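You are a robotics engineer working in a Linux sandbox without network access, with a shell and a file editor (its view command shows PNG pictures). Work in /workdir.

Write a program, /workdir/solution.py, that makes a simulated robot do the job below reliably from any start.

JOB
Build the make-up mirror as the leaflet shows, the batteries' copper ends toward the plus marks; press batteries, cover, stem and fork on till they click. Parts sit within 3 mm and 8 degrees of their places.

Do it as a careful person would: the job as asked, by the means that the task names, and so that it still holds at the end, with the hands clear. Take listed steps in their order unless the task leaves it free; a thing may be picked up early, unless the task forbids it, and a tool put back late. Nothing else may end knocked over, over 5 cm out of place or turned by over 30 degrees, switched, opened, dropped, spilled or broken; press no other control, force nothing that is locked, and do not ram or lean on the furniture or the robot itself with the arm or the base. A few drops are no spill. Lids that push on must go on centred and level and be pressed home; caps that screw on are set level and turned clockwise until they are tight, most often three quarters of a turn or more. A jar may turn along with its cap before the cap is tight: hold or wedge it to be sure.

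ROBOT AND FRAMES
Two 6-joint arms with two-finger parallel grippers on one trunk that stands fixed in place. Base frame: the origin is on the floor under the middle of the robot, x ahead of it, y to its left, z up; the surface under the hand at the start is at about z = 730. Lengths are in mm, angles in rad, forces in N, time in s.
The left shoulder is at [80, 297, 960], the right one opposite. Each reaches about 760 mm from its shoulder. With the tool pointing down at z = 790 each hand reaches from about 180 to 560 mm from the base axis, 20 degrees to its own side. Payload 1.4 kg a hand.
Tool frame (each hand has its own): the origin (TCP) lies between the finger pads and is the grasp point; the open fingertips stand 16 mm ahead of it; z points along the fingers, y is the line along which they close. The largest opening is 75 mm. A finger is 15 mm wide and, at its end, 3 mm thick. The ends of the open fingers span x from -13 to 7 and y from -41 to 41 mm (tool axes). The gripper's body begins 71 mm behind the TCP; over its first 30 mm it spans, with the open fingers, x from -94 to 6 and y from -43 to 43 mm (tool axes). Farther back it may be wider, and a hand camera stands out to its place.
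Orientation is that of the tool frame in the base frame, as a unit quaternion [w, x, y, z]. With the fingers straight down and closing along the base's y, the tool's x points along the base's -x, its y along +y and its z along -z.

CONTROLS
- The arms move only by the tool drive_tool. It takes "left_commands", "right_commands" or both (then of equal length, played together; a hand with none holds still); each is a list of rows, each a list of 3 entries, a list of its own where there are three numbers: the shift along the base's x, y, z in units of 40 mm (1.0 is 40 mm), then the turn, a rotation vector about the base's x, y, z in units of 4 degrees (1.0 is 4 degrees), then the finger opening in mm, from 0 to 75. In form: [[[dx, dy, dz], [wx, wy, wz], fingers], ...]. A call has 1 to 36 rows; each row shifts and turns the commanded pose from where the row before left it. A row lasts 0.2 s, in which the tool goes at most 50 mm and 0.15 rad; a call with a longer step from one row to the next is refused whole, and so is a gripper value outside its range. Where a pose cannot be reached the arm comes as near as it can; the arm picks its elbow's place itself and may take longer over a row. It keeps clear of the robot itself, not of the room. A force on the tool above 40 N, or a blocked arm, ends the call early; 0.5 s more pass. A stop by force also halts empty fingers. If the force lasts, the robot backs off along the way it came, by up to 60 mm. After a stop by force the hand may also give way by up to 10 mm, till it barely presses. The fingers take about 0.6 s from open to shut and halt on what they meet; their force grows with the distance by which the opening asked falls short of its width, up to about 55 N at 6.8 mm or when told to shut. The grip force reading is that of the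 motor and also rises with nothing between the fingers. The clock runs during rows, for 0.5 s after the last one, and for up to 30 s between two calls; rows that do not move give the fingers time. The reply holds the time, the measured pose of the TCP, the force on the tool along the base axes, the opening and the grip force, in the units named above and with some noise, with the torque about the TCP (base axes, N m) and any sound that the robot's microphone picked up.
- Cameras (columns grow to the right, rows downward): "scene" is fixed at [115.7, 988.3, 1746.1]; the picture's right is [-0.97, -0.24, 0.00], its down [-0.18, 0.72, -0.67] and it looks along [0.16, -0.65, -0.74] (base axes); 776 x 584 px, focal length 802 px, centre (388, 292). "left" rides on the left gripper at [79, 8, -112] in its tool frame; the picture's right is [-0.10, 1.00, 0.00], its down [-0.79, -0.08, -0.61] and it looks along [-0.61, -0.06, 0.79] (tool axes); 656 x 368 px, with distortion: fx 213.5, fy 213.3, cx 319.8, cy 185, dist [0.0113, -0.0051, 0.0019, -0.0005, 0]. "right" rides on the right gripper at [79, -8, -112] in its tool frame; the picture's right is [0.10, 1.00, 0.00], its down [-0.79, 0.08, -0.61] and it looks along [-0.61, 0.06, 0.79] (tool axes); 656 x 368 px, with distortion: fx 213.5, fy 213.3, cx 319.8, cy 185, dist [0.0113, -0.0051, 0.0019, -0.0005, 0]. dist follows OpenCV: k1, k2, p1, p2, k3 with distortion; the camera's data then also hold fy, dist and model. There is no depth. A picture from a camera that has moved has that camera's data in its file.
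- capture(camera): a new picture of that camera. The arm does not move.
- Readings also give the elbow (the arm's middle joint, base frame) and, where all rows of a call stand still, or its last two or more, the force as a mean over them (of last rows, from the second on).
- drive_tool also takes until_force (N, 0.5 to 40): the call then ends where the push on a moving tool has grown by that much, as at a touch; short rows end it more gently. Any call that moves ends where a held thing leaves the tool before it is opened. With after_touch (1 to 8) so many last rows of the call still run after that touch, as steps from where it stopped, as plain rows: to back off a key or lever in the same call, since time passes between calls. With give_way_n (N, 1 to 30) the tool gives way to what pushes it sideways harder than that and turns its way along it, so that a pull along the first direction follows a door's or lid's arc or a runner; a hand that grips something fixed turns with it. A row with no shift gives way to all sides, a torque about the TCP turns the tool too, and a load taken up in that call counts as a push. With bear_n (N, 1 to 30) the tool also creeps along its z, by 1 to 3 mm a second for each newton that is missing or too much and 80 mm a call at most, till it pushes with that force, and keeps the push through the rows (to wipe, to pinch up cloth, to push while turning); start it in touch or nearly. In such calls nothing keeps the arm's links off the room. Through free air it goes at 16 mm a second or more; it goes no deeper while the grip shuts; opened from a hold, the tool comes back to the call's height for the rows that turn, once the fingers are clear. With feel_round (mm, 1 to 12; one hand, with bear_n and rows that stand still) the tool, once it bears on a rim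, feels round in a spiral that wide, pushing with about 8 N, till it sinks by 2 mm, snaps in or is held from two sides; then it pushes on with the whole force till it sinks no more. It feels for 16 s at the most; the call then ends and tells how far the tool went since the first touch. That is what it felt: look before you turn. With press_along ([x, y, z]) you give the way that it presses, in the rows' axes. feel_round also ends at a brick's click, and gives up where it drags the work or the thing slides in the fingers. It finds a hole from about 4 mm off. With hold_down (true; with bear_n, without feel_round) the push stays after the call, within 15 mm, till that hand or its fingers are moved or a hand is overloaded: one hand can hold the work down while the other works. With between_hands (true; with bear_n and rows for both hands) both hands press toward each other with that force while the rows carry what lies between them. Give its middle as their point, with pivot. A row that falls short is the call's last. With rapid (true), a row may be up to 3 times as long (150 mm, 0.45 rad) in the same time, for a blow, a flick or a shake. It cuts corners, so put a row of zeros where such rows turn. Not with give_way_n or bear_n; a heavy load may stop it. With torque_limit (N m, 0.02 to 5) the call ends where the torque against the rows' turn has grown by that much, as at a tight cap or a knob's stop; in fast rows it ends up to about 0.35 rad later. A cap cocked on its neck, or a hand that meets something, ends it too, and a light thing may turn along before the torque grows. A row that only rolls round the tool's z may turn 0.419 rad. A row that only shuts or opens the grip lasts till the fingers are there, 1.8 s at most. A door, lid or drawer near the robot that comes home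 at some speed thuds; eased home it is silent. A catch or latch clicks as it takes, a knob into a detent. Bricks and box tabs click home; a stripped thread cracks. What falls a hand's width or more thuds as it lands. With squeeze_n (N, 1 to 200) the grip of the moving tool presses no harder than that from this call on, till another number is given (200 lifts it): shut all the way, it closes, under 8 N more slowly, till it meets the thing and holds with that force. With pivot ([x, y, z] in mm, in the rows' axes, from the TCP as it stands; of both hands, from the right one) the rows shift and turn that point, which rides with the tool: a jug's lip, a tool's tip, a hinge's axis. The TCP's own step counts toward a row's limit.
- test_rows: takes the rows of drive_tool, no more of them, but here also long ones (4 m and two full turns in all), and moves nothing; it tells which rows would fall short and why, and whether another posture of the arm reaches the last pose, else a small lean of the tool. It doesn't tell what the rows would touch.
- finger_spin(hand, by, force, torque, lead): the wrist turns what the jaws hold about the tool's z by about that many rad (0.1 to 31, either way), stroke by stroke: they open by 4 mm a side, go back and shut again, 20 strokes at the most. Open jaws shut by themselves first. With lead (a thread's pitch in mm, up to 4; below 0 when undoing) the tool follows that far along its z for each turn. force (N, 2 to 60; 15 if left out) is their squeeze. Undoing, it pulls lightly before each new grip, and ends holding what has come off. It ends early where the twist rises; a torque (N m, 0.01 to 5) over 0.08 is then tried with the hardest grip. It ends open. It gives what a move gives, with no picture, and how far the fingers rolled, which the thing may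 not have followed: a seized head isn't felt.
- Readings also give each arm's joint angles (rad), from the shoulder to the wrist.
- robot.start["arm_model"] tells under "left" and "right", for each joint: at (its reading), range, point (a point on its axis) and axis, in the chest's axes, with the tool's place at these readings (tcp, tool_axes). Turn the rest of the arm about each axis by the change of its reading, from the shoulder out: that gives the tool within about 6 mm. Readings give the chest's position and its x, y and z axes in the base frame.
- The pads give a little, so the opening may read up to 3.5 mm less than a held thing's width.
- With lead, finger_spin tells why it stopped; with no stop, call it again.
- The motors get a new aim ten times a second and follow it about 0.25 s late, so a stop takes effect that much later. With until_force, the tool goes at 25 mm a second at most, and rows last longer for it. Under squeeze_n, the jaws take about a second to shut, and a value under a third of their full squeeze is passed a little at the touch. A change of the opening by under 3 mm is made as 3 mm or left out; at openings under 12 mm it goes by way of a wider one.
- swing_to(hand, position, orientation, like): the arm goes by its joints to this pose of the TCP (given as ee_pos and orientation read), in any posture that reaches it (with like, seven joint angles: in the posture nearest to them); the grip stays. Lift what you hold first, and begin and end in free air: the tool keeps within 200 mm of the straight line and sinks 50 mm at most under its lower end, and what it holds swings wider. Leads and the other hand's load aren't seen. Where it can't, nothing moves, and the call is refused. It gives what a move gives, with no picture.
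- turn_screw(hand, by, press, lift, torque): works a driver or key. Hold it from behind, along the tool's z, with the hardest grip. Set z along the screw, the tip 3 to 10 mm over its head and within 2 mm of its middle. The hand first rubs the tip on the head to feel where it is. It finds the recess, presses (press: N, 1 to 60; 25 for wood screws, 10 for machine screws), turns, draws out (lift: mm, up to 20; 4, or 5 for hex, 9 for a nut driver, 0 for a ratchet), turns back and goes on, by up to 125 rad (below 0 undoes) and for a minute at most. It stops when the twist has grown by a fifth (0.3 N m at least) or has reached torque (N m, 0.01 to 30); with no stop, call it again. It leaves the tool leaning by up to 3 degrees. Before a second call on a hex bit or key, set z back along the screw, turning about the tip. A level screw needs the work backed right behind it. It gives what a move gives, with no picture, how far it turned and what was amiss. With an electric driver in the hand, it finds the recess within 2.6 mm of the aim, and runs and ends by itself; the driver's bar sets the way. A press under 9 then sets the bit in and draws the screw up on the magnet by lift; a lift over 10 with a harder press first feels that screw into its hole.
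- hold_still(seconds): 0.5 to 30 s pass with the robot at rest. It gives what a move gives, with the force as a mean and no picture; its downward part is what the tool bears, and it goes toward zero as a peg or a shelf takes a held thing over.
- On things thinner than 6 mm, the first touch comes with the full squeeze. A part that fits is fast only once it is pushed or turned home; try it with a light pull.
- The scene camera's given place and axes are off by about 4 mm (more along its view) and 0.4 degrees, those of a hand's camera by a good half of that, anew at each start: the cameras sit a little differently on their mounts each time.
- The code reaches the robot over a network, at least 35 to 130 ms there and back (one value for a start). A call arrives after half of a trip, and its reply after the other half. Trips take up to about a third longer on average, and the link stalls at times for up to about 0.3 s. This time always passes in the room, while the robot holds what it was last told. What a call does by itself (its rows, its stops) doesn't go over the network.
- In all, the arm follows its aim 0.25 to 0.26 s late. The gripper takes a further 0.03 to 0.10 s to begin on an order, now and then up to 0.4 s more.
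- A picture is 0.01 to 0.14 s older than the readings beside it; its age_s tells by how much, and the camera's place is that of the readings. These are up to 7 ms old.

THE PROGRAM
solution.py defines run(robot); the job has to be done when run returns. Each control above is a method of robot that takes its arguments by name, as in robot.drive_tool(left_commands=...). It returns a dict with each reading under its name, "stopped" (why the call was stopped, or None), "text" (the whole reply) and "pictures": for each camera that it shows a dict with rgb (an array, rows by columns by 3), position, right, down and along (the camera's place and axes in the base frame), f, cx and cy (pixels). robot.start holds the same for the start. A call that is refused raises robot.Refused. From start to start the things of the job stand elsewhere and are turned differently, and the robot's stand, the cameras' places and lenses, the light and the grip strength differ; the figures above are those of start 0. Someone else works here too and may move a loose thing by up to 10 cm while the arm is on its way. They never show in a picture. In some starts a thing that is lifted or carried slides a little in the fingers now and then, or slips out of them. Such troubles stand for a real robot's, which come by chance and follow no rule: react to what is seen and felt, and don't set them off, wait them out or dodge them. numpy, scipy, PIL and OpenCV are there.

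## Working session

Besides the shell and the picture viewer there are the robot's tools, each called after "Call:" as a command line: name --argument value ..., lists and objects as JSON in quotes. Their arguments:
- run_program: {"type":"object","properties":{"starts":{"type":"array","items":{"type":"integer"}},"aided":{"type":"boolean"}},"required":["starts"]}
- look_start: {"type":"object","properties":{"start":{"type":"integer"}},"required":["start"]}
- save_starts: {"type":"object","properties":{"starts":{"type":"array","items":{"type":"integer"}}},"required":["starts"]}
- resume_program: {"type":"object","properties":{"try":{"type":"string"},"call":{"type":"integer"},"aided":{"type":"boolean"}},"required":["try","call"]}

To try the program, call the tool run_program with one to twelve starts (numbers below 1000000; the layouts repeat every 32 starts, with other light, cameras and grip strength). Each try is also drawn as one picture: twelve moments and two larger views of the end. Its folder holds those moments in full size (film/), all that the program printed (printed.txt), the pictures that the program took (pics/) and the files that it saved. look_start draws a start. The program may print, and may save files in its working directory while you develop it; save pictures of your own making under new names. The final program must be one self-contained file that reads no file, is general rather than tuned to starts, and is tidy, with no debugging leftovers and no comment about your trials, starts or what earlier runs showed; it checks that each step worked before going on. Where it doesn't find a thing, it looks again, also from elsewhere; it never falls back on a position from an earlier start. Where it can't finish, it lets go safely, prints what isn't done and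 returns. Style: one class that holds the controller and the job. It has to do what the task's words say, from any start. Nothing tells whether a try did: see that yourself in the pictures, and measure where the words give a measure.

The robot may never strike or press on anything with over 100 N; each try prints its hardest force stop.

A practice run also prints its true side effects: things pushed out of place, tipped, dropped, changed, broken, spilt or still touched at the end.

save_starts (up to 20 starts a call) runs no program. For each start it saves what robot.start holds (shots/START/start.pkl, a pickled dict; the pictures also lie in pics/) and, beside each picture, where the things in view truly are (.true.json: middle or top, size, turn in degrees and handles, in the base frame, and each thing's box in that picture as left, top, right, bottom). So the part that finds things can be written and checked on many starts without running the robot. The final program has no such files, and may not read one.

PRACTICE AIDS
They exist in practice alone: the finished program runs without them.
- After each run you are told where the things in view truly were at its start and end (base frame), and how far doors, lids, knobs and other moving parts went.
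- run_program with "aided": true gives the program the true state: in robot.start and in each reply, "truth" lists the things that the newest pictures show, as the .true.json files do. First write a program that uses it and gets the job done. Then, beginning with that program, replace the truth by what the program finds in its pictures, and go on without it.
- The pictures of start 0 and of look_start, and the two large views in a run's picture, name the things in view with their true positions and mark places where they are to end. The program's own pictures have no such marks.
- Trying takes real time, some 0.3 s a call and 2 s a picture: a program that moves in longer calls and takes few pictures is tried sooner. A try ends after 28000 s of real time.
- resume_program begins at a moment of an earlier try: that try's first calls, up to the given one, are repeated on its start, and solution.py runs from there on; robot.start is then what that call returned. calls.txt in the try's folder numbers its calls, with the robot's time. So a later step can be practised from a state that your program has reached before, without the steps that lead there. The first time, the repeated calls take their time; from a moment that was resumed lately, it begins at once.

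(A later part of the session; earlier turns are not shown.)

```bash
cd /workdir && cat src/a_geo.py src/b_shapes.py
```

```text
"""Builds the make-up mirror with two arms, guided by the cameras on the hands.

Lengths are in mm and angles in rad. A pose is a 4 x 4 matrix; most helpers also take stacks of them.
"""
from contextlib import suppress
from itertools import islice
from types import SimpleNamespace as Record

import cv2
import numpy as np
from scipy.spatial.transform import Rotation

PI = np.pi
DEG = PI / 180
HANDS = ('left', 'right')
TABLE = 730.0
BOARD = 740.0
TABLE_EDGE = -204.0  # along the board's y
MAP = 950  # how far maps of the room extend


# ---------------------------------------------------------------- poses

def unit(v):
    return v / np.maximum(norm(v)[..., None], 1e-9)


def norm(v):
    return np.sqrt(np.sum(np.square(v), axis=-1))


def pose(R, p):
    R, p = np.asarray(R, float), np.asarray(p, float)
    T = np.zeros(np.broadcast_shapes(R.shape[:-2], p.shape[:-1]) + (4, 4))
    T[..., :3, :3], T[..., :3, 3], T[..., 3, 3] = R, p, 1
    return T


def inverse(T):
    R = np.swapaxes(T[..., :3, :3], -1, -2)
    return pose(R, -(R @ T[..., :3, 3:])[..., 0])


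def shift(x=0.0, y=0.0, z=0.0):
    return pose(np.eye(3), np.stack(np.broadcast_arrays(x, y, z), -1))


def turn(axis, angle):
    """A turn about the x (0), y (1) or z (2) axis."""
    T = shift(np.zeros(np.shape(angle)))
    i, j = (axis + 1) % 3, (axis + 2) % 3
    T[..., i, i] = T[..., j, j] = np.cos(angle)
    T[..., j, i] = np.sin(angle)
    T[..., i, j] = -np.sin(angle)
    return T


def twist(d):
    """The pose for [shift, rotation vector]."""
    d = np.asarray(d, float)
    R = Rotation.from_rotvec(d[..., 3:].reshape(-1, 3)).as_matrix()
    return pose(R.reshape(d.shape[:-1] + (3, 3)), d[..., :3])


def untwist(T):
    w = Rotation.from_matrix(T[..., :3, :3].reshape(-1, 3, 3)).as_rotvec()
    return np.concatenate([T[..., :3, 3], w.reshape(T.shape[:-2] + (3,))], -1)


def carry(T, points):
    """Points (n x 3) moved by a pose or by each of a stack of poses."""
    return points @ np.swapaxes(T[..., :3, :3], -1, -2) + T[..., None, :3, 3]


def grid(*axes):
    """All combinations of the given values, one flat array for each axis."""
    return [a.ravel() for a in np.meshgrid(*axes, indexing='ij')]


def steps(first, last, step):
    return np.arange(first, last + step / 2, step)


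# ---------------------------------------------------------------- arms
# Joints: swing, shoulder, elbow, wrist pitch, wrist yaw, wrist roll; the same for both arms.

SHOULDER = {'left': (60.0, 300.0, 960.0), 'right': (60.0, -300.0, 960.0)}
LOWEST = np.array([-2.4, -1.2, 0.52, -1.44, -1.33, -1.96])
HIGHEST = np.array([2.4, 1.9, 2.85, 1.44, 1.33, 1.96])
SLACK = np.array([0.1, 0.1, 0.1, 0.08, 0.15, 0.09])
STIFFNESS = np.array([80e3, 80e3, 80e3, 10e3, 10e3, 10e3])
FRICTION = np.array([0.32, 0.29, 0.2, 0.52, 0.6, 0.62]) * DEG
LOAD_FRICTION = np.array([0, 0.097, 0.095, 0.27, 0.6, 0]) * DEG / 1000
GIVE = np.array([0.06, 0.038, 0.022, 0.21, 0.15, 0]) * DEG / 1000
PLAY = np.array([0.19, 0.09, 0.11, 0.145, 0.19, 0.065]) * DEG
PLAY_TORQUE = np.array([400, 600, 600, 170, 220, 60])
MOST_WARP = 0.15
WEIGHTS = ((1, (0, 0, 132), 14.4), (2, (120, 0, 55), 9.6), (3, (20, 0, -60), 4.6), (4, (0, 0, -30), 3.9), (6, (-40, 0, -85), 7.8))
HIGH = np.array([0, -0.2, 1.75, 1.2, 0, 0])
JOINT_AXES = (2, 1, 1, 1, 0, 2)
TOOL = shift(-44, 0, -166.3) @ turn(1, PI)


def other_hand(hand):
    return HANDS[hand == 'left']


def joints_from_reading(hand, angles):
    a = np.array(angles, float)[[0, 1, 3, 4, 5, 6]]
    side = 1 if hand == 'left' else -1
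    return np.array([-side * a[0], a[1], a[2], a[3], side * (a[4] - PI / 2), side * a[5]])


def links(hand, q):
    """The frames of the six links and of the tool."""
    offsets = (SHOULDER[hand], (20, 0, 0), (0, 0, 264), (245, 0, 60), (0, 0, -74), (0, 0, 0))
    zeros = (0, 0, PI / 2, PI / 2, 0, 0)
    frames, T = [], np.eye(4)
    for k in range(6):
        T = T @ shift(*offsets[k]) @ turn(JOINT_AXES[k], q[..., k] - zeros[k])
        frames.append(T)
    return frames + [T @ TOOL]


def forward(hand, q):
    return links(hand, q)[-1]


def backward(hand, T):
    """The joint angles for a tool pose; a pose beyond reach gives an elbow angle out of range."""
    W = T @ inverse(TOOL)
    x, y, z = np.moveaxis(W[..., :3, 3] - SHOULDER[hand], -1, 0)
    swing = np.arctan2(y, x)
    Q = turn(2, -swing) @ W
    pitch = np.arctan2(Q[..., 0, 2], Q[..., 2, 2])
    out, up = np.hypot(x, y) - 20 + 74 * np.sin(pitch), z + 74 * np.cos(pitch)
    upper, fore, crook = 264, np.hypot(245, 60), np.arctan2(60, 245)
    bend = np.arccos(np.clip((out ** 2 + up ** 2 - upper ** 2 - fore ** 2) / (2 * upper * fore), -1, 1))
    lean = np.arctan2(out, up) - np.arctan2(fore * np.sin(bend), upper + fore * np.cos(bend))
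    return np.stack([swing, lean, bend + crook, pitch - lean - bend - crook + PI,
                     -np.arcsin(np.clip(Q[..., 1, 2], -1, 1)), np.arctan2(Q[..., 1, 0], Q[..., 1, 1])], -1)


def leeway(q):
    """How far the nearest joint is from its limit; negative beyond it."""
    return np.minimum(q - LOWEST, HIGHEST - q).min(-1)


def within_range(q):
    """The posture next to q that the motors can take. Shoulder and wrist make up for an elbow that can't be so straight."""
    unbent = np.maximum(LOWEST[2] - SLACK[2] - q[..., 2:3], 0)
    return np.clip(q - unbent * (0, 0.49, 0, 0.51, 0, 0), LOWEST - SLACK, HIGHEST + SLACK)


def warp(hand, q, foot):
    """The change of the joints that goes with a small twist of the arm's foot; that of a stretched arm is limited."""
    at = shift(*SHOULDER[hand])
    by = (backward(hand, at @ twist(foot / 1000) @ inverse(at) @ forward(hand, q)) - q) * 1000
    return by * MOST_WARP / np.maximum(np.abs(by).max(-1, keepdims=True), MOST_WARP)


def flex(torques):
    """How far the motors run ahead of their joints under these torques."""
    return GIVE * torques + PLAY * np.tanh(torques / PLAY_TORQUE)


def jacobian(hand, q, point):
    """How a point that rides with the tool shifts and turns with each joint (6 x 6)."""
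    frames = links(hand, q)
    axes = np.array([frames[k][:3, JOINT_AXES[k]] for k in range(6)])
    return np.vstack([np.cross(axes, point - np.array([f[:3, 3] for f in frames[:6]])).T, axes.T])


def burden(hand, q):
    """The torque of the arm's own weight on each joint."""
    frames = links(hand, q)
    weights = [(k, carry(frames[k], np.array([at]))[0], np.array([0, 0, -load])) for k, at, load in WEIGHTS]
    return np.array([sum(np.cross(at - frames[j][:3, 3], force) @ frames[j][:3, JOINT_AXES[j]] for k, at, force in weights if k >= j)
                     for j in range(6)])


def hand_balls(hand, gap):
    """Balls [x, y, z, radius] in the tool's frame that stand for the hand; those of the fingers have no radius."""
    z = np.r_[steps(-4, 16, 4), steps(-60, -10, 10)]
    slanted = np.interp(z, [-45, -42, -35, -20, 0, 16], [-94, -75, -55, -34, -14, -3])
    outline = np.vstack([np.c_[7 + 0 * z, z], np.c_[slanted, z], np.c_[(7 + slanted) / 2, z],
                         [[-27, -13], [-41, -25], [-55, -35], [-80, -43], [-94, -45]]])
    thick = np.interp(outline[:, 1], [-50, -40, -20, 0, 16], [26, 21, 12, 5, 2.5])
    balls = [np.c_[outline[:, 0], s * (gap / 2 + t), outline[:, 1], 0 * thick] for s in (-1, 1) for t in (0 * thick, thick)]
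    x, y = grid(steps(-86, -2, 14), steps(-35, 35, 14))
    balls.append(np.c_[x, y, 0 * x - 74, 0 * x + 10])
    side = 8 if hand == 'left' else -8
    balls.append([[-44, 0, z, 31] for z in (-100, -125, -150, -175)] + [[-80, 0, -95, 18], [87, side, -121, 18]]
                 + [[x, side * x / 87, -121, 9] for x in (-5, 10, 25, 40, 55, 70)])
    return np.vstack(balls)


ARM_BALLS = {1: np.array([[0, 0, 0, 66]] + [[0, 0, z, 48] for z in (60, 130, 200, 264)], float),
             2: np.array([[35, 0, 55, 52]] + [[x, 0, 60, 42] for x in (90, 130, 170, 210, 245)], float),
             3: np.array([[0, 0, -35, 38], [0, 0, -74, 38], [45, 0, -74, 35], [70, 0, -74, 38]], float)}


def arm_balls(hand, q, on_tool):
    """Centres and radii of the balls of an arm in the postures q, with those that ride on its tool."""
    frames = links(hand, q)
    groups = [(frames[k], b) for k, b in ARM_BALLS.items()] + [(frames[-1], on_tool)]
    return np.concatenate([carry(T, b[:, :3]) for T, b in groups], -2), np.concatenate([b[:, 3] for _, b in groups])


# ---------------------------------------------------------------- shapes
# A shape is a list of convex solids and a table of short bits of edge. The columns of the table are:
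# place, direction, the normals of the two faces that meet there, material, length.

PLAIN, PINK, BLUE, WHITE, BRASS, GREEN, COPPER, STEEL, INK = range(9)


def edge_bits(starts, ends, first, second, material, step):
    rows = [np.zeros((0, 14))]
    for a, b, m, n in zip(starts, ends, first, second):
        length = norm(b - a)
        count = max(1, round(length / step))
        if length > 0.3:
            rows += [np.r_[a + (b - a) * u, (b - a) / length, m, n, material, length / count] for u in (np.arange(count) + 0.5) / count]
    return np.vstack(rows)


def loft(low, high, material=PLAIN, edges='lhs', step=2.5):
    """The convex solid between two rings of corners; edges names those that show: low, high, sides."""
    next_low, next_high = np.roll(low, -1, 0), np.roll(high, -1, 0)
    sides = unit(np.cross(next_high - low, high - next_low))
    bottom, top = (s * unit(np.cross(a - a[0], b - a[0]).sum(0)) + 0 * sides
                   for s, a, b in ((-1, low, next_low), (1, high, next_high)))
    corners, normals = np.vstack([low, high]), np.vstack([sides, bottom[:1], top[:1]])
    kinds = {'l': (low, next_low, sides, bottom), 'h': (high, next_high, sides, top), 's': (low, high, np.roll(sides, 1, 0), sides)}
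    bits = [np.zeros((0, 14))] + [edge_bits(*kinds[k], material, step) for k in edges]
    solid = Record(planes=np.c_[normals, (corners @ normals.T).max(0)], corners=corners, material=material)
    return Record(solids=[solid], bits=np.vstack(bits))


def outline(corners, material=PLAIN, normal=(0, 0, 1), step=2.5):
    """A closed line that shows on a face."""
    normals = np.array(normal, float) + 0 * corners
    return Record(solids=[], bits=edge_bits(corners, np.roll(corners, -1, 0), normals, normals, material, step))


def circle(radius, z, count=32):
    a = (np.arange(count) + 0.5) * 2 * PI / count
    return np.c_[radius * np.cos(a), radius * np.sin(a), z + 0 * a]


def oblong(x, y, z):
    (x0, x1), (y0, y1) = (sorted(v) if np.ndim(v) else (-v, v) for v in (x, y))
    return np.array([[x0, y0, z], [x1, y0, z], [x1, y1, z], [x0, y1, z]], float)


def box(x, y, z, *look, **more):
    """Each of x, y and z is a range, or the half of one about zero."""
    z0, z1 = z if np.ndim(z) else (-z, z)
    return loft(oblong(x, y, z0), oblong(x, y, z1), *look, **more)


def cone(r0, z0, r1, z1, *look, count=32, **more):
    return loft(circle(r0, z0, count), circle(r1, z1, count), *look, **more)


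def placed(T, shape):
    R = T[:3, :3]
    bits = shape.bits.copy()
    bits[:, :12] = (bits[:, :12].reshape(-1, 3) @ R.T).reshape(-1, 12)
    bits[:, :3] += T[:3, 3]
    solids = [Record(planes=np.c_[s.planes[:, :3] @ R.T, s.planes[:, 3] + s.planes[:, :3] @ R.T @ T[:3, 3]],
                     corners=carry(T, s.corners), material=s.material) for s in shape.solids]
    return Record(solids=solids, bits=bits)


def joined(*shapes):
    solids = [s for shape in shapes for s in shape.solids]
    corners = np.vstack([s.corners for s in solids])
    return Record(solids=solids, bits=np.vstack([s.bits for s in shapes]), planes=np.vstack([s.planes for s in solids]),
                  firsts=np.cumsum([0] + [len(s.planes) for s in solids[:-1]]), corners=corners, low=corners.min(0), high=corners.max(0))


def distance(shape, points):
    """A lower bound of the distance from the shape; negative inside it."""
    return np.maximum.reduceat(points @ shape.planes[:, :3].T - shape.planes[:, 3], shape.firsts, -1).min(-1)


def screened(shape, points, eye, grow):
    """Which of the points the shape, grown by so much, hides from the eye."""
    height = points @ shape.planes[:, :3].T - shape.planes[:, 3] - grow
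    rise = (eye - points) @ shape.planes[:, :3].T
    rise[np.abs(rise) < 1e-9] = 1e-9
    crossing = -height / rise
    enter = np.maximum.reduceat(np.where(rise < 0, crossing, 0), shape.firsts, -1)
    leave = np.minimum.reduceat(np.where(rise > 0, crossing, 1), shape.firsts, -1)
    return (np.maximum(enter, 0) < np.minimum(leave, 1)).any(-1)


def peg_shape(x, y, low, high, material=STEEL):
    return [box(x, y, (low, high - 1.5), material, 'hs', 1.5), loft(oblong(x, y, high - 1.5), oblong(x - 1.4, y - 1.4, high), material, 'h', 1.5)]


def base_shape():
    """x runs from the batteries to the ring for the dish."""
    def rim(z):
        return np.vstack([circle(22, z)[8 * k:8 * k + 8] + (83 * sx, 33 * sy, 0) for k, (sx, sy) in enumerate([(1, 1), (-1, 1), (-1, -1), (1, -1)])])
    pieces = [loft(rim(0.8), rim(21.7), PINK), *peg_shape(6, 6, 22, 37), placed(shift(64), cone(27.7, 22, 27.7, 28, count=16, edges=''))]
    pieces += [placed(shift(64), outline(circle(r, z), PLAIN, circle(out, 0))) for r, out in ((24.8, -1), (27.7, 1)) for z in (22, 28)]
    cross = np.vstack([carry(turn(2, k * PI / 2), np.array([[5, -1.2, 22], [5, 1.2, 22], [1.2, 1.2, 22]])) for k in range(4)])
    for s in (-1, 1):
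        pieces += [placed(shift(-42, 37 * s), outline(cross, INK, step=1.5)), placed(shift(-86, 37 * s), outline(oblong(5, 1.2, 22), INK, step=1.5)),
                   box((-64 + 26 * s, -64 + 30 * s), 24, (22, 36))]
        for y in (-13, 13):
            cradle = [box(3, 7.4, (22, 26), PLAIN, 'h')] + [box(3, (7.4 * t, 10.4 * t), (22, 33.5), PLAIN, 'hs') for t in (-1, 1)]
            pieces += [placed(shift(-64 + 17 * s, y), piece) for piece in cradle]
    return joined(*pieces)


def fork_shape():
    pieces = [cone(13, 0, 13, 18.2, BRASS), box(72, 8.2, (18.2, 26), BRASS), SOCKET]
    for s in (-1, 1):
        pieces.append(box((62 * s, 72 * s), 9, (26, 78), BRASS, 's'))
        pieces += [placed(shift(67 * s, y), piece) for y in (-6.25, 6.25) for piece in peg_shape(5, 2.75, 78, 100, BRASS)]
    return joined(*pieces)


def mirror_pins():
    pin = []
    for x0, x1, y, material in ((54, 61.5, 6, PINK), (61.5, 71, 3, STEEL)):
        rings = [oblong((x0, x1 - bevel), y - bevel, z) for z, bevel in ((-10, 1.4), (-8.5, 0), (8.5, 0), (10, 1.4))]
        pin += [loft(low, high, material, edges, 1.5) for low, high, edges in zip(rings, rings[1:], ('l', 'lhs', 'h'))]
    return [placed(turn(2, a), piece) for a in (0, PI) for piece in pin]


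def mirror_shape():
    disc = [cone(55, -7, 55, 7, PINK, count=64)] + [outline(circle(45, 7.3 * s, 64), PLAIN, (0, 0, s)) for s in (-1, 1)]
    return joined(*[placed(turn(0, PI / 2), piece) for piece in disc], *mirror_pins())


def finger_shape(gap):
    """Both fingers and the body behind them, in the tool's frame."""
    levels = [oblong((x, 7), (0, t), z) for z, x, t in ((-62, -94, 26), (-42, -75, 22), (-20, -34, 12), (0, -14, 5), (16, -3, 2.5))]
    pieces = [loft(a, b, edges='') for a, b in zip(levels, levels[1:])]
    return joined(*[placed(shift(0, gap / 2), p) for p in pieces], *[placed(np.diag([1, -1, 1, 1]) @ shift(0, gap / 2), p) for p in pieces],
                  box((-94, 6), 43, (-105, -62), edges=''))


SOCKET = outline(oblong(6.3, 6.3, 0), PLAIN, (0, 0, -1), 1.5)
STEM_ENDS = [*peg_shape(6, 6, 84, 99), SOCKET]
SHAPES = {
    'board': joined(loft(oblong(228, 48, -10), oblong(328.5, 148.3, 0), BLUE, 'h', 5), box(330, 150, (-10, 0), edges='')),
    'fittings': joined(box((-236, -224), (84, 96), (0, 12)), *[box((x - 3, x + 3), (y - 10.5, y + 10.5), (0, 12)) for x in (-232, -198) for y in (-55, -105)]),
    'base': base_shape(),
    'battery': joined(*[placed(turn(1, PI / 2), piece) for piece in (cone(7, -25, 7, 10, GREEN, count=24), cone(7, 10, 7, 24, COPPER, 'hs', count=24))]),
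    'cover': joined(box(33.5, 27.5, (0, 23.6), WHITE)),
    'dish': joined(cone(23.3, 0, 23.3, 6, WHITE, 'ls'), cone(23.3, 6, 28.7, 24, WHITE, 'hs'), outline(circle(25.2, 24))),
    'stem': joined(cone(15, 0, 15, 18, BRASS), cone(15, 18, 9, 26, BRASS, 'hs'), cone(9, 26, 9, 78, BRASS, 's'), cone(9, 78, 13, 82, BRASS, 'ls'),
                   cone(13, 82, 13, 84, BRASS), *STEM_ENDS),
    'fork': fork_shape(),
    'mirror': mirror_shape(),
    'rack': joined(*[box((62 * s, 72 * s), 9, (0, 62)) for s in (-1, 1)]),
    'leaflet': joined(loft(oblong(210, (-96, -93), 0), oblong(210, (49, 52), 265), WHITE), box(110, (-90, 96), (0, 3), edges='')),
    'stand': joined(box((-110, 165), 470, (780, 846), edges=''), box((-70, 30), 50, (846, 1800), edges='')),
    'fence': joined(box((-110, 166), 470, (774, 860), edges='')),
    'unseen parts': joined(box((150, 1200), 900, (700, 860), edges='')),
    'unseen leaflet': joined(loft(oblong((520, 1200), 900, 730), oblong((670, 1200), 900, 1000), edges='')),
}
RACK, RACKED = shift(225, 85), shift(225, 85, 59)  # the rack and the mirror in it, on the board
SCREENING = ('base', 'battery', 'cover', 'dish', 'stem', 'fork', 'mirror', 'rack', 'leaflet', 'stand')

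# The parts that are nearly round: the axis, the few edges that show how they are rolled about it, and the evidence needed for that.
ROUND = {kind: Record(axis=axis, least=least, marks=joined(Record(solids=SHAPES[kind].solids, bits=bits))) for kind, axis, least, bits in (
    ('stem', 2, 1, joined(*STEM_ENDS).bits), ('mirror', 1, 12, joined(*mirror_pins()).bits))}

# How well a thing's outline has to fit a picture for it to count as seen.
LEAST_SCORE = {'board': 0.3, 'base': 0.28, 'battery': 0.24, 'cover': 0.3, 'dish': 0.28, 'stem': 0.17, 'fork': 0.2, 'mirror': 0.21}

# The ways in which a thing lies on the board, each with the range of turns about the vertical through which it is sought.
RESTS = {
    'base': [(turn(2, -PI / 2), 180)],
    'battery': [(shift(z=7), 360)],
    'cover': [(np.eye(4), 180)],
    'dish': [(np.eye(4), 10)],
    'stem': [(shift(-45, 0, 15) @ turn(1, PI / 2), 360), (np.eye(4), 90)],
    'fork': [(shift(0, 40, 13) @ turn(0, PI / 2), 360), (np.eye(4), 180)],
    'mirror': [(shift(z=7) @ turn(0, PI / 2), 180)],
}


def middle_of(kind, T):
    return carry(T, SHAPES[kind].bits[:, :3].mean(0, keepdims=True))[..., 0, :]


def fenced(centres, radii):
    """How far the balls of an arm, but for the shoulder's, stay from the zone about the stand that the robot won't enter."""
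    return (distance(SHAPES['fence'], centres) - radii)[..., 1:].min(-1)


def swung(degrees):
    """How the board moves when it is drawn by the rack: it swings about the point across from that."""
    return inverse(RACK) @ turn(2, -degrees * DEG) @ RACK


def tipped(kind, T):
    """The pose T of a resting part, and after it poses in which the part is tipped up on an edge and falls back to it."""
    lean, way = grid(np.array([9, 18]) * DEG, steps(0, 315, 45) * DEG)
    middle = shift(*middle_of(kind, T))
    poses = middle @ np.vstack([np.eye(4)[None], turn(2, way) @ turn(0, lean) @ turn(2, -way)]) @ inverse(middle) @ T
    lowest = carry(poses, SHAPES[kind].corners)[..., 2].min(1)
    return shift(z=lowest[0] - lowest) @ poses


def surface_balls(kind, T):
    """Points spread over the edges of a part that has the pose T, as balls with no radius."""
    points = SHAPES[kind].bits[:, :3]
    points = points[np.unique(np.floor(points / 9), axis=0, return_index=True)[1]]
    return np.c_[carry(T, points), np.zeros(len(points))]



# ---------------------------------------------------------------- how the parts are held and where they go

PARTS = {'first battery': 'battery', 'second battery': 'battery', 'cover': 'cover', 'dish': 'dish', 'stem': 'stem', 'fork': 'fork', 'mirror': 'mirror'}
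DOWN = turn(0, PI)

# The turns that leave a part as good as it was.
ALIKE = {'battery': turn(0, steps(-60, 60, 10) * DEG), 'dish': turn(2, steps(0, 350, 10) * DEG), 'stem': turn(2, steps(0, 270, 90) * DEG),
         'cover': turn(2, np.array([0, PI])), 'fork': turn(2, np.array([0, PI])), 'mirror': np.eye(4)[None]}

# For each kind of part: the lift that frees it where it starts; the heights over its seat at which it meets the rim, below
# which the seat has caught it and below which it is in as far as it goes without force; how much wider than it the fingers
# open to take it and to let it go; how hard they squeeze; its weight; the height in it at which it is pressed, if it
# clicks; how hard it may be pressed while it is held.
HANDLING = {kind: Record(**dict(zip('frees rim caught rests take leave squeeze weight top bears'.split(), values))) for kind, values in {
    'battery': (8, 10, 6.8, 5.5, 18, 7, 45, 0.25, 7, 33),
    'cover': (8, 14, 9.5, 5.5, 20, 14, 25, 0.3, 24, 23),
    'dish': (8, 6, 3.6, 1.6, 18, 14, 15, 0.3, None, 0),
    'stem': (8, 15, 9.5, 5, 24, 16, 200, 1.0, 99, 23),
    'fork': (8, 15, 9.5, 5, 22, 16, 200, 0.9, 26, 0),
    'mirror': (24, 22, 14, 3.5, 22, 18, 50, 1.4, None, 0)}.items()}
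PRESSES = (3, 8, 13, 18, 23, 28, 33)

# By how many degrees the fingers may come at a part aslant: about the tool's x, and about its z.
# For the mirror it is about its pins, which jam in their slots from 7 degrees on, and about the vertical.
SLANTS = {'battery': ((0,), steps(-24, 24, 12)), 'cover': (steps(-16, 16, 8), (-8, 0, 8)), 'dish': (steps(-20, 20, 10), (0,)),
          'stem': ((0,), steps(-30, 30, 10)), 'fork': ((-12, 0, 12), steps(-24, 24, 12)), 'mirror': ((-4.5, 0, 4.5), steps(-24, 24, 4))}

# How a part may well come to lie in the fingers otherwise than planned: turns in its own frame and in the tool's.
MISHOLDS = {'stem': [(turn(2, a * DEG), np.eye(4)) for a in (-8, 8)], 'fork': [(np.eye(4), turn(1, a * DEG)) for a in (-4, 4)]}
HOVER = 12.0
BACK = 45.0
DETOUR = 1.5
MOST_DRAWN = 35.0
LOOSE_GRIP = 14


def pinches(frames, width, tilts, depth, cost=0.0, seats=True):
    """Holds that pinch each frame's origin along its y, so far ahead of the TCP, with the tool tilted from the frame's z."""
    frames = frames.reshape(-1, 4, 4)
    k, tilt, flip = grid(np.arange(len(frames)), tilts, (0, PI))
    holds = np.zeros(len(k), [('pose', float, (4, 4)), ('width', float), ('depth', float), ('cost', float), ('seats', bool)])
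    holds['pose'] = frames[k] @ turn(1, tilt * DEG) @ turn(2, flip) @ shift(z=-depth)
    holds['width'], holds['depth'], holds['cost'], holds['seats'] = width, depth, np.broadcast_to(cost, len(frames))[k], seats
    return holds


def grips(kind):
    """The ways to hold a part. Each has the tool's pose in the part's frame; some are only good for moving it about."""
    quarter, points = turn(2, PI / 2), SHAPES[kind].bits[::3, :3]
    if kind == 'battery':
        along, roll = grid((-4, 0, 4), steps(-30, 30, 10))
        ends, rolls = grid((-20, -14, 0, 14, 20), (-24, -12, 0, 12, 24))
        aside, lean = grid((-4, 0, 4), (-12, 0, 12))
        holds = [pinches(shift(along) @ turn(0, roll * DEG) @ DOWN, 14, steps(-36, 36, 12), 10, 0.05 * np.abs(along)),
                 pinches(shift(ends) @ turn(0, rolls * DEG) @ DOWN, 14, steps(-63, 63, 7), 10, 0.3 + (ends / 20) ** 4, False),
                 pinches(shift(0, aside) @ quarter @ turn(0, lean * DEG) @ DOWN, 50, steps(-60, 60, 10), 10, 0.5 + 0.2 * np.abs(aside), False)]
    elif kind == 'cover':
        holds = [pinches(shift(z=16) @ T @ DOWN, width, steps(-48, 48, 8), 8, cost) for T, width, cost in ((np.eye(4), 55, 0), (quarter, 67, 2.0))]
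    elif kind == 'dish':
        around = turn(2, steps(0, 345, 15) * DEG)
        holds = [pinches(shift(z=22) @ around[:12] @ DOWN, 57, steps(-60, 60, 10), 4),
                 pinches(around @ shift(0, 26, 18) @ turn(0, -0.2) @ DOWN, 3, steps(-60, 60, 15), 10, 1.0, False)]
    elif kind == 'stem':
        height, around = grid((42, 54, 66), steps(0, 350, 10))
        holds = [pinches(shift(z=height) @ turn(2, around * DEG) @ turn(1, PI / 2), 18, steps(-50, 60, 10), 5, 0.5),
                 pinches(shift(z=9) @ turn(2, steps(0, 345, 15) * DEG) @ turn(1, PI / 2), 30, steps(-60, 60, 15), 6, 1.0, False),
                 pinches(shift(z=92) @ np.array([np.eye(4), quarter]) @ DOWN, 12, steps(-30, 30, 10), 10)]
    elif kind == 'fork':
        side, height = grid((-67, 67), (45, 58, 70))
        holds = [pinches(shift(side, 0, height) @ quarter @ DOWN, 10, steps(-140, 140, 10), 7, 0.5 + 0.01 * (height - 45)),
                 pinches(shift(np.array([-38, 38]), 0, 23) @ turn(0, PI / 2), 8, np.r_[steps(-45, 45, 15), steps(135, 225, 15)], 8, 1.0, False)]
    else:
        around, aside = grid(steps(-90, 90, 6), steps(-30, 30, 15))
        frames = {lap: turn(1, around * DEG) @ shift(aside, 0, np.sqrt(55 ** 2 - aside ** 2) - lap / 2) @ DOWN for lap in (22, 34)}
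        holds = [pinches(T, 14, (0,), 16 - lap / 2, (aside / 60) ** 2 + (T[:, 0, 3] / 35) ** 2 + (34 - lap) / 20) for lap, T in frames.items()]
        points = np.vstack([points] + [SHAPES['fork'].bits[:, :3] - (x, 0, 83) for x in (-3, 3)])
    holds = np.concatenate(holds)
    hands = {width: finger_shape(width + 1.5) for width in np.unique(holds['width'])}
    return holds[[kind == 'dish' or distance(hands[h['width']], carry(inverse(h['pose']), points)).min() > 0 for h in holds]]
```

```bash
cd /workdir && cat src/f_plan.py
```

```text
    # ------------------------------------------------------------ planning

    def seats(self, name):
        """The poses in which a part sits right."""
        on, place = self.seat_of[name]
        return self.where(on) @ place @ ALIKE[PARTS[name]]

    def strain(self, hand, tools, lift):
        """A cost for tool poses, by their tilt and by the joints' leeway there, when lifted and when drawn back."""
        stops = np.stack([tools, shift(z=lift) @ tools, tools @ shift(z=-25 if self.held(hand) else -BACK)])
        room = self.leeway(hand, backward(hand, stops)).min(0) + 0.04
        tilt = np.arccos(np.clip(-tools[..., 2, 2], -1, 1))
        return np.where(room > 0, 0.8 * tilt ** 2 + 0.06 / (np.abs(room) + 0.04), np.inf)

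    def crowding(self, hand, tools, openings, lift, scenery):
        """A cost for tool poses by how near they bring the empty hand to the things around."""
        costs = np.zeros(len(tools))
        for opening in np.unique(openings):
            T, on_tool = tools[openings == opening], hand_balls(hand, opening)
            room = np.full(len(T), 9.0)
            for stop in (T, T @ shift(z=-BACK / 3), T @ shift(z=-BACK), shift(z=lift) @ T):
                i = room > 1
                room[i] = np.minimum(room[i], self.clearance(hand, backward(hand, stop[i]), on_tool, scenery, True, 9.0, 4.0))
            costs[openings == opening] = np.where(room > 1, 4 / np.maximum(room, 1) - 4 / 9, np.inf)
        return costs

    def sunk(self, name, tools, openings):
        """How far the tools have to be drawn back from a part so that the open fingertips stay just off the ground."""
        x, side, out = grid((-3, 7), (-1, 1), (0, 2.5))
        tips = np.stack(np.broadcast_arrays(x, side * (openings[..., None] / 2 + out), 16.0), -1)
        tips = carry(tools, tips)
        short = (ground(self.floor(name), tips) + 0.6 - tips[..., 2]).max(-1)
        return np.maximum(short, 0) / np.maximum(-tools[..., 2, 2], 0.2)

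    def cheapest(self, hand, tools, openings, costs, lift, scenery):
        """Of each row of tool poses the cheapest that has room: its cost with strain and crowding, and its column."""
        tries = np.full(costs.shape, np.inf)
        ok = np.isfinite(costs)
        tries[ok] = costs[ok] + self.strain(hand, tools[ok], lift)
        best, columns = np.full(len(tools), np.inf), np.zeros(len(tools), int)
        for rank, column in enumerate(np.argsort(tries, 1).T[:30]):
            if rank >= 8 and np.isfinite(best).sum() >= min(len(best), 10):
                break
            bounds = tries[np.arange(len(column)), column]
            i = np.flatnonzero(bounds < np.minimum(best - 0.3, best.min() + 2.5))
            j = column[i]
            total = bounds[i] + self.crowding(hand, tools[i, j], openings[i, j], lift, scenery)
            columns[i], best[i] = np.where(total < best[i], j, columns[i]), np.minimum(total, best[i])
        return best, columns

    def picks(self, hand, name, T, holds, slants=None):
        """The ways to take a part that has the pose T: holds with their costs, and the tool's pose and opening for each.
        With slants, the fingers may also come at it aslant, so that it turns to them as they shut."""
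        kind = PARTS[name]
        roll, yaw, shy, more = grid(*(slants or (0, 0)), (0, 2.5) if slants else 0, HANDLING[kind].take * np.array([1, 0.6, 0.35]))
        depths, openings = holds['depth'][:, None], np.minimum(holds['width'][:, None] + np.rint(more), 75)
        pinched = holds['pose'][:, None] @ shift(z=depths)
        if slants is SLANTS['mirror']:
            pinched = pose((turn(2, yaw * DEG) @ pinched)[..., :3, :3], pinched[..., :3, 3])
            tools = T @ turn(0, roll * DEG - np.clip(np.arctan2(*T[2, 1:3]), -0.2, 0.2)) @ pinched @ shift(z=-depths)
        else:
            tools = T @ pinched @ turn(0, roll * DEG) @ turn(2, yaw * DEG) @ shift(z=-depths)
        back = np.maximum(self.sunk(name, tools, openings), shy)
        tools = tools @ shift(z=-back)
        costs = holds['cost'][:, None] + 0.07 * np.hypot(roll, yaw) + 1.2 * (1 - more / more.max())
        costs = costs + (kind == 'mirror') * (yaw / 11) ** 2 + 0.1 * shy + 0.15 * np.maximum(depths + back - 11, 0) ** 2
        eyes = (tools @ shift(z=-BACK / 2) @ self.eye(hand))[..., :3, 3]
        costs += 1.5 * screened(SHAPES['stand'], eyes.reshape(-1, 3), middle_of(kind, T), 8.0).reshape(costs.shape)
        for failed in self.failed_holds:
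            costs += 2.0 * (failed.hand == hand) * (norm(untwist(inverse(failed.tool) @ tools) / spread(15, 25)) < 1)
        scenery = self.scenery(name)
        if kind != 'dish':
            scenery[name] = SHAPES[kind], T
        costs, j = self.cheapest(hand, tools, openings, np.where(depths + back < 14, costs, np.inf), HANDLING[kind].frees, scenery)
        i = np.flatnonzero(np.isfinite(costs))
        holds = holds[i]
        holds['cost'], holds['pose'] = costs[i], holds['pose'] @ shift(z=-back[i, j[i]])
        return Record(hand=hand, holds=holds, tools=tools[i, j[i]], openings=openings[i, j[i]])

    def placings(self, hand, name, places, holds, seated):
        """For each hold, the cost of letting the part go at the best of the places, and which place that is."""
        how = HANDLING[PARTS[name]]
        tools = shift(z=2.5 * bool(self.held(hand))) @ places[None] @ holds['pose'][:, None]
        openings = np.minimum(holds['width'] + how.leave, 75)[:, None] + np.zeros(len(places))
        fine = holds['seats'][:, None] if seated else self.sunk(name, tools, openings) < 0.8
        awkward = 1.5 * ramp((tools @ self.eye(hand))[..., 2, 2], -0.5, 0) if seated else 8 * norm(untwist(inverse(places[0]) @ places)[:, 3:])
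        if seated and name in MISHOLDS and not self.held(hand):
            for in_part, in_tool in MISHOLDS[name]:
                awkward += np.isinf(self.strain(hand, places[None] @ in_part @ holds['pose'][:, None] @ in_tool, how.rim))
        return self.cheapest(hand, tools, openings, np.where(fine, holds['cost'][:, None] + awkward, np.inf),
                             how.rim + HOVER if seated else HOVER, self.scenery(name))

    def spots(self, name, count=600):
        """Poses in which the part can be set down on the board, away from all else."""
        kind, draw = PARTS[name], self.random.uniform
        rests = np.array([rest for rest, _ in RESTS[kind]])[self.random.integers(len(RESTS[kind]), size=count)]
        if kind in ('battery', 'stem'):
            rolls = turn(0, draw(-1, 1, count) * (0.9 if kind == 'battery' else PI) * (np.abs(rests[:, 2, 3]) > 1))
            rests = shift(z=rests[:, 2, 3]) @ rolls @ shift(z=-rests[:, 2, 3]) @ rests
        spots = self.where('board') @ shift(draw(-290, 290, count), draw(-125, 125, count)) @ turn(2, draw(0, 2 * PI, count)) @ rests
        points = carry(spots, surface_balls(kind, np.eye(4))[:, :3])
        free = (np.abs(carry(inverse(self.where('board')), points)[..., :2]) < (320, 140)).all((1, 2))
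        for shape, T in self.scenery(name, 'board').values():
            free[free] = distance(shape, carry(inverse(T), points[free])).min(1) > 18
        return spots[free]

    def best_move(self, name, starts, places, seated):
        moves = [Record(cost=np.inf)]
        for start in starts:
            if len(start.holds):
                costs, where = self.placings(start.hand, name, places, start.holds, seated)
                k = np.argmin(costs)
                moves.append(Record(cost=costs[k], hand=start.hand, hold=start.holds[k], tool=start.tools[k], opening=start.openings[k],
                                    goal=places[where[k]], seated=seated))
        return min(moves, key=lambda m: m.cost)

    def best_detour(self, name, starts):
        """The best move to a spot from which the part is easier to seat."""
        grips, spots, ends = self.grips[PARTS[name]], self.spots(name), {}
        for hand in HANDS:
            costs = self.placings(hand, name, self.seats(name), grips, True)[0]
            ends[hand] = grips[np.isfinite(costs)]
            ends[hand]['cost'] = costs[np.isfinite(costs)]

        def guess(hand, holds):
            holds = holds[np.argsort(holds['cost'] + self.random.exponential(3.0, len(holds)))[:120]]
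            tools = spots[:, None] @ holds['pose']
            costs = self.strain(hand, tools, HOVER) + holds['cost'] + 3.0 * (self.sunk(name, tools, holds['width'] + 10) > 1.5)
            return costs.min(1, initial=99.0)

        guesses = np.min([guess(s.hand, s.holds) for s in starts], 0) + np.min([guess(h, ends[h]) for h in HANDS], 0)
        moves = [Record(cost=np.inf)]
        for spot in spots[np.argsort(guesses)[:8]]:
            moves.append(self.best_move(name, starts, tipped(PARTS[name], spot), False))
            moves[-1].cost += DETOUR + min(self.picks(h, name, spot, ends[h]).holds['cost'].min(initial=30.0) for h in HANDS if len(ends[h]))
        return min(moves, key=lambda m: m.cost)

    def plan_move(self, name):
        """The best next move of a part: with which hand and hold, and whether to its seat or to a spot on the way there."""
        kind, holder = PARTS[name], self.things[name].anchor
        best = Record(cost=np.inf)
        if kind == 'battery' and holder not in HANDS:
            self.reckon_moved(name, turn(0, -np.arctan2(*self.where(name)[2, 1:3])))
        for slants in (None, SLANTS[kind]):
            if holder in HANDS:
                holds = np.array([self.hold])
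                holds['pose'], holds['cost'] = inverse(self.on_anchor(name)), 0
                starts = [Record(hand=holder, holds=holds, tools=[None], openings=[None])]
            else:
                starts = [self.picks(h, name, self.where(name), self.grips[kind], slants) for h in HANDS]
            best = min(best, self.best_move(name, starts, self.seats(name), True), key=lambda m: m.cost)
            if best.cost > DETOUR + 1.2 and kind != 'mirror' and any(len(s.holds) for s in starts):
                best = min(best, self.best_detour(name, starts), key=lambda m: m.cost)
            if best.cost < 6:
                break
        return best

    def board_gone(self):
        """How far the board's middle is from where it was found."""
        return norm((self.where('board') - self.board_was)[:2, 3])

    def best_swing(self, name, cost):
        """By how many degrees the board's end is best swung nearer, if moving a part would cost so much as it lies."""
        racked = norm((self.where('mirror') - self.where('board') @ RACKED)[:3, 3]) < 8
        if cost < (3.5 if name == 'mirror' else 12.5) or not racked or self.draws > 2 or self.board_gone() > MOST_DRAWN - 6:
            return 0
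        home, costs = self.things['board'].home, {0: cost}
        for swing in (3, 5, 7, 8):
            self.things['board'].home = home @ swung(swing)
            costs[swing] = self.plan_move(name).cost + 1.2 + 0.2 * swing
        self.things['board'].home = home
        return min(costs, key=costs.get)
```

```bash
cd /workdir && cat src/g_hand.py
```

```text
    # ------------------------------------------------------------ taking and letting go

    def grip(self, hand, opening, **options):
        self.send(hand, [], opening, rest=3, **options)

    def relax(self, hand):
        """Stops an arm from pushing or pulling."""
        self.send(hand, [self.order_for(hand, self.posture(hand), 0)])

    def farthest(self, hand, poses):
        """The posture for the last of the tool poses that the arm can take with as much room as at the first."""
        q = backward(hand, poses)
        room = self.clearance(hand, q, alone=True)
        return q[max(np.flatnonzero((self.leeway(hand, q) > -0.04) & (room > min(room[0] - 1, 15))), default=0)]

    def grasp(self, name, move, squeeze):
        """Shuts the fingers on a part as planned; tells whether they did. If it lies otherwise than planned for, it is left."""
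        hand, in_part = move.hand, inverse(self.where(name)) @ move.tool

        def tool(back=0.0):
            T = self.where(name) @ in_part
            return T @ shift(z=-back - self.sunk(name, T, np.array(move.opening)))

        self.opening[hand] = move.opening
        self.failed_holds.append(move)
        self.travel(hand, self.farthest(hand, tool(steps(BACK, BACK + 20, 10))), move.opening)
        self.loosen(name, spread((1, 1, 0.2), (0.3, 0.3, 1)))
        for _ in range(2):
            if self.look(hand, name).shows[name] is False:
                self.failed_holds.pop()
                raise self.lose(name, 'is not where it was')
            if norm(untwist(inverse(move.tool) @ tool()) / spread(9, 11)) > 1:
                self.failed_holds.pop()
                return False
            if norm((tool(24) - self.tool(hand))[:3, 3]) > 7:
                self.glide(hand, tool(24))
        self.trim(hand, tool(24), tool(8), (3, np.clip((move.opening - move.hold['width']) / 5, 1.3, 2.2), 5))
        self.glide(hand, tool(), free=False)
        self.grip(hand, 0, squeeze_n=squeeze)
        return True

    def take(self, name, move):
        """Picks a part up as planned and checks that the fingers have it."""
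        hand, kind, how = move.hand, PARTS[name], HANDLING[PARTS[name]]
        squeeze, spare = (LOOSE_GRIP, 14) if kind == 'mirror' else (how.squeeze, 3.5)
        if not self.grasp(name, move, squeeze):
            return
        self.hold, self.taken_at, self.taken_from = move.hold.copy(), self.tool(hand), self.where(name)
        if not max(self.hold['width'] - 4.5, 0.8) < self.gap(hand) < self.hold['width'] + spare:
            self.grip(hand, move.opening)
            raise self.lose(name, 'was missed by the fingers')
        off = untwist(inverse(self.tool(hand)) @ self.where(name) @ move.hold['pose']) * (1, 0, 1, 0, 1, 0)
        self.put(name, kind, self.tool(hand) @ twist(off) @ inverse(self.hold['pose']), spread((1, 0.4, 1), (1.5, 2.5, 1.5)), hand, self.tool(hand))
        self.trail[hand][-1], self.trail_doubt[hand][-1], self.trail_doubt[hand][:, -1] = how.weight, 0, 0
        self.trail_doubt[hand][-1, -1] = (0.4 * how.weight) ** 2
        if kind == 'mirror' and self.gap(hand) < self.hold['width'] + 0.8:
            self.grip(hand, 0, squeeze_n=how.squeeze)
        try:
            self.withdraw(hand, shift(z=how.frees + steps(0, 20, 5)) @ self.tool(hand))
        finally:
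            if self.held(hand) == 'mirror':
                self.clear_rack(hand)
        self.look_at_held(name)

    def clear_rack(self, hand):
        """Checks that the mirror has come out of its rack. Fingers that took it aslant grip it firmly only then."""
        self.loosen('mirror', spread((0, 0, 6), 0))
        self.look_at_held('mirror')
        if (self.where('mirror') - self.where('board') @ RACKED)[2, 3] < 14:
            self.glide(hand, self.taken_at, free=False)
            self.let_go('mirror', 'board', spread(2, 4), self.where('board') @ RACKED)
            raise Failure('the mirror sticks in its rack')
        self.grip(hand, 0, squeeze_n=HANDLING['mirror'].squeeze)

    def draw_board(self, swing):
        """Swings the board's end toward the robot by the mirror in its rack, bit by bit, watching how far its middle goes."""
        self.draws += 1
        holds = pinches(shift(z=47) @ DOWN, 14, steps(-30, 30, 15), 6)
        pick = self.picks('right', 'mirror', self.where('mirror'), holds, (steps(-32, 32, 4), (0,)))
        if not len(pick.holds):
            raise Failure('the mirror is out of reach')
        hand, k, start = pick.hand, np.argmin(pick.holds['cost']), self.where('board')
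        if not self.grasp('mirror', Record(hand=hand, hold=pick.holds[k], tool=pick.tools[k], opening=pick.openings[k]), 40):
            return
        on_board = inverse(start) @ self.tool(hand)
        for ahead in steps(1, swing + 4, 1):
            before = self.tool(hand)
            self.glide(hand, start @ swung(ahead) @ on_board, free=False)
            went = norm((self.tool(hand) - before)[:2, 3]) / norm((swung(1) @ RACK - RACK)[:2, 3])
            self.reckon_moved('board', swung(went))
            self.loosen('board', went * spread((2, 2, 0), (0, 0, 0.5)))
            self.look(hand)
            if untwist(inverse(start) @ self.where('board'))[5] < -swing * DEG or self.board_gone() > MOST_DRAWN:
                break
        self.relax(hand)
        self.grip(hand, pick.openings[k])
        self.withdraw(hand, self.tool(hand) @ shift(z=-steps(25, BACK, 10)))
        self.loosen('board', spread((2, 2, 0), (0, 0, 0.5)))
        self.inspect('mirror')

    def withdraw(self, hand, poses):
        self.glide(hand, forward(hand, self.farthest(hand, poses)), 7.0, free=False)

    def lose(self, name, why):
        """Notes that a thing has to be looked for, unless it is held, and returns the failure that says why."""
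        if not self.in_hand(name):
            self.lost.add(name)
        return Failure('the %s %s' % (name, why))

    def check_grip(self, name):
        if self.gap(self.things[name].anchor) < max(self.hold['width'] - 6, 0.8):
            self.put(name, PARTS[name], settled(self.floor(), PARTS[name], self.where(name)), spread(9, 9), 'board')
            raise self.lose(name, 'slipped out of the fingers')

    def look_at_held(self, name, *others):
        """Makes sure that a part is still in the hand and sees how it lies there, in a view that is returned."""
        hand = self.things[name].anchor
        self.check_grip(name)
        self.loosen(name, 0.12 * SLIDE, self.tool(hand))
        return self.look(hand, *others, name)

    def let_go(self, name, anchor, doubt, T):
        """Opens the fingers and draws them back from a part that is then taken to have the pose T."""
        hand, kind = self.things[name].anchor, PARTS[name]
        self.put(name, kind, T, doubt, anchor)
        self.grip(hand, min(self.gap(hand) + HANDLING[kind].leave + 1, 75))
        self.withdraw(hand, self.tool(hand) @ shift(z=-steps(25, BACK, 10)))

    def holding_at(self, name, T):
        """The tool's pose at which the held part has the pose T."""
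        return T @ inverse(self.on_anchor(name))

    def set_down(self, name, spot):
        """Lays the held part on the board."""
        hand, over = self.things[name].anchor, HANDLING[PARTS[name]].frees + 4
        self.travel(hand, self.farthest(hand, self.holding_at(name, shift(z=over + steps(0, 20, 10)) @ spot)))
        self.look_at_held(name)
        self.glide(hand, self.holding_at(name, shift(z=over) @ spot))
        self.glide(hand, self.holding_at(name, shift(z=-3) @ spot), 3.0, free=False)
        self.let_go(name, 'board', spread((2, 2, 1), 3), settled(self.floor(), PARTS[name], self.where(name)))
        if not self.look(hand, name).shows[name]:
            self.lost.add(name)

    # ------------------------------------------------------------ fitting

    def seat_near(self, name):
        """Of the poses in which a part sits right, that which is turned least from how it is."""
        seats = self.seats(name)
        return seats[np.argmin(norm(untwist(inverse(seats) @ self.where(name))[:, 3:]))]

    def offset(self, name):
        """How far a part is from its seat, along and about the seat's axes."""
        on, place = self.seat_of[name]
        frame = self.where(on) @ place
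        return untwist(inverse(frame) @ self.where(name) @ inverse(self.seat_near(name)) @ frame)

    def over_seat(self, name, height, aside=(0, 0)):
        """The tool's pose at which the held part is so high over its seat."""
        return self.holding_at(name, shift(*aside, height) @ self.seat_near(name))

    def support(self, name):
        """The parts on which a part's seat rests, from the lowest up."""
        on = self.seat_of[name][0]
        return (*self.support(on), on) if on in PARTS else ()

    def second_eye(self, name):
        """Brings the free hand's camera to where it shows the held part and its seat from the side; tells whether it could."""
        hand, kind = self.things[name].anchor, PARTS[name]
        points = np.vstack([surface_balls(kind, T)[:, :3] for T in (self.seat_near(name), self.where(name))])
        points = points[norm(points - self.seat_near(name)[:3, 3]) < (80 if kind == 'mirror' else 50)]
        eye = (self.tool(hand) @ self.eye(hand))[:3, 3]
        return self.watch(other_hand(hand), name, points[::1 + len(points) // 30], 150, 300, 15 * DEG, 60 * DEG, [eye])

    def jiggle(self, name, force):
        """Bears on the held part lightly, with half that force circling sideways, so that it slips down the bevels of its seat."""
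        hand = self.things[name].anchor
        q, around = self.posture(hand), self.random.uniform(0, 2 * PI) + np.arange(10) * PI / 4
        J = jacobian(hand, q, self.where(name)[:3, 3])[:3]
        torques = np.c_[np.r_[np.cos(around), 0] / 2, np.r_[np.sin(around), 0] / 2, -np.ones(11)] @ J
        self.send(hand, [self.order_for(hand, q, np.tanh(9 * t / (norm(J.T) + 20))) + force * t / STIFFNESS for t in torques])

    def peck(self, name, aside):
        """Lowers the held part gently toward its seat; tells whether it went in. If not, it is lifted again."""
        hand, how = self.things[name].anchor, HANDLING[PARTS[name]]
        self.glide(hand, self.over_seat(name, how.rim + 6, aside), 4.0)
        self.trim(hand, self.over_seat(name, how.rim + 6, aside), shift(z=how.rim) @ self.seat_near(name), (1.2, 1.2, 5))
        self.glide(hand, self.over_seat(name, how.caught - 3, aside), 4.0, free=False)
        for force, below in ((2.5, how.rim + 5), (3, how.rim + 1), (5, how.rim - 2.5)):
            if how.caught < self.offset(name)[2] < below and norm(self.offset(name)[:2]) < 4:
                self.jiggle(name, force)
        if self.offset(name)[2] < how.caught and norm(self.offset(name)[:2]) < 4:
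            self.glide(hand, self.over_seat(name, -3), 4.0, free=False)
            if self.offset(name)[2] > how.rests:
                self.jiggle(name, 4)
            if self.offset(name)[2] < how.rests + 1.5:
                return True
        self.glide(hand, self.over_seat(name, how.rim + HOVER), free=False)
        return False

    def insert(self, name, goal):
        """Brings the held part into its seat, as far as it goes without force; tells whether it went in."""
        hand, how = self.things[name].anchor, HANDLING[PARTS[name]]
        support, watched = self.support(name), False
        self.travel(hand, self.farthest(hand, self.holding_at(name, shift(z=how.rim + HOVER + steps(0, 20, 10)) @ goal)))
        for attempt in range(6):
            self.loosen('base', spread((0.4, 0.4, 0), (0, 0, 0.2)))
            views = [self.look_at_held(name, *support)]
            if attempt == 0:
                self.glide(hand, self.over_seat(name, how.rim + HOVER))
                views.append(self.look(hand, *support, name))
            unsure = attempt > 0 or name in ('stem', 'fork', 'mirror') or not (views[-1].shows.get('base') and views[-1].shows[name])
            if unsure and (not watched or attempt == 3):
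                watched = self.second_eye(name) or watched
            if watched:
                views.append(self.look(other_hand(hand), *support, name))
            base, seat = ([view.shows.get(thing) for view in views] for thing in ('base', self.seat_of[name][0]))
            if not any(base) and (False in base or not any(seat)):
                raise self.lose('base', 'is not where it was')
            if self.peck(name, self.random.normal(size=2) * 0.3 * attempt):
                return True
        return False

    def press(self, hand, point, most):
        """Presses down at a point, harder step by step, until it clicks, the point slips or the force is the most allowed.
        The arm is so soft that it has to be told to go far beyond the point."""
        local = carry(inverse(self.tool(hand)), point[None])
        goals = self.order[hand] + np.outer([f for f in PRESSES if f <= most], self.leaning(hand, self.posture(hand), point))
        for goal in goals:
            room = self.clearance(hand, self.posture(hand, goal)[None], hand_balls(hand, 0), {}, give=500)[0]
            if self.heard_click or room < -10 or (goal != within_range(goal)).any():
                break
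            if not self.send(hand, [goal], rest=2) or norm(carry(self.tool(hand), local)[0, :2] - point[:2]) > 6:
                break
        self.relax(hand)

    def push_home(self, name):
        """Presses a part that lies in its seat with the shut fingertips."""
        def over(height, tool):
            return shift(*self.where(name)[:3, 3]) @ shift(z=HANDLING[PARTS[name]].top + height) @ tool

        way, lean, spin = grid(steps(0, 330, 30), steps(0, 50, 5), steps(0, 345, 15))
        tools = turn(2, way * DEG) @ turn(1, lean * DEG) @ turn(2, spin * DEG) @ DOWN @ shift(-2, 0, -16)
        options = []
        for hand in HANDS:
            costs = 0.02 * lean + self.random.uniform(0, 1, len(lean)) * (self.finishing_tries - 1)
            costs, j = self.cheapest(hand, over(7, tools)[None], np.zeros((1, len(tools))), costs[None], HOVER, self.scenery())
            options.append((costs[0], hand, tools[j[0]]))
        cost, hand, tool = min(options, key=lambda option: option[0])
        if np.isinf(cost):
            raise Failure('no hand can press the %s' % name)
        if self.clearance(hand, backward(hand, over(steps(-60, 20, 20), tool)), scenery={}, give=500).min() < 20:
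            self.park(other_hand(hand))
        self.travel(hand, self.farthest(hand, over(HOVER + steps(0, 20, 10), tool)), 0)
        self.look(hand, *self.support(name), name)
        self.glide(hand, over(7, tool))
        self.trim(hand, over(7, tool), over(7, np.eye(4)), (1.5, 1.5, 5))
        self.glide(hand, over(-3, tool), 3.0, free=False)
        self.press(hand, carry(self.tool(hand), np.array([[2, 0, 16]]))[0], PRESSES[-1])
        self.glide(hand, over(HOVER, tool), free=False)
        self.withdraw(hand, self.tool(hand) @ shift(z=-steps(10, 30, 10)))

    def seat(self, name, goal):
        """Puts the held part into its seat and presses on it as hard as the hold bears. If it won't go in, it is put back."""
        hand, how = self.things[name].anchor, HANDLING[PARTS[name]]
        self.heard_click, self.finishing_tries = False, 0
        if not self.insert(name, goal):
            self.put_back(name)
            raise Failure('the %s does not go into its seat' % name)
        self.press(hand, self.where(name)[:3, 3], how.bears)
        self.let_go(name, self.seat_of[name][0], spread(1, 1.5), self.where(name))
        self.look(hand, *self.support(name), name)

    def hang_back(self):
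        """Hangs the held mirror in its rack. If it won't go in, it is kept in the hand."""
        in_fork, self.seat_of['mirror'] = self.seat_of['mirror'], ('board', RACKED)
        with suppress(Failure):
            if self.insert('mirror', self.seat_near('mirror')):
                self.relax(self.things['mirror'].anchor)
                self.let_go('mirror', 'board', spread(2, 4), self.seat_near('mirror'))
        self.seat_of['mirror'] = in_fork

    def put_back(self, name, for_good=False):
        """Returns the held part to where it was taken."""
        if name == 'mirror':
            self.hang_back()
        if self.in_hand(name) and (for_good or name != 'mirror'):
            self.set_down(name, self.taken_from)

    def sits_within(self, name, place, angle):
        return (np.abs(self.offset(name)) < spread(place, angle)).all()

    def finish(self, name):
        """Presses a part that lies in its seat until it has clicked or, if it is not one that clicks, checks how it sits."""
        kind = PARTS[name]
        self.finishing_tries += 1
        if HANDLING[kind].top:
            if not self.heard_click:
                self.push_home(name)
            if self.heard_click:
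                on, place = self.seat_of[name]
                self.put(name, kind, self.where(on) @ place, spread(0.4, 0.7), on, self.where(on) @ place)
                return self.done.add(name)
        if not self.inspect(name, *self.support(name)):
            raise self.lose(name, 'is not where it was left')
        if HANDLING[kind].top or not self.sits_within(name, (3, 3, 2.5), (7.8, 2, 2) if kind == 'mirror' else (3, 3, 180)):
            raise Failure('the %s is not home' % name)
        self.done.add(name)
```

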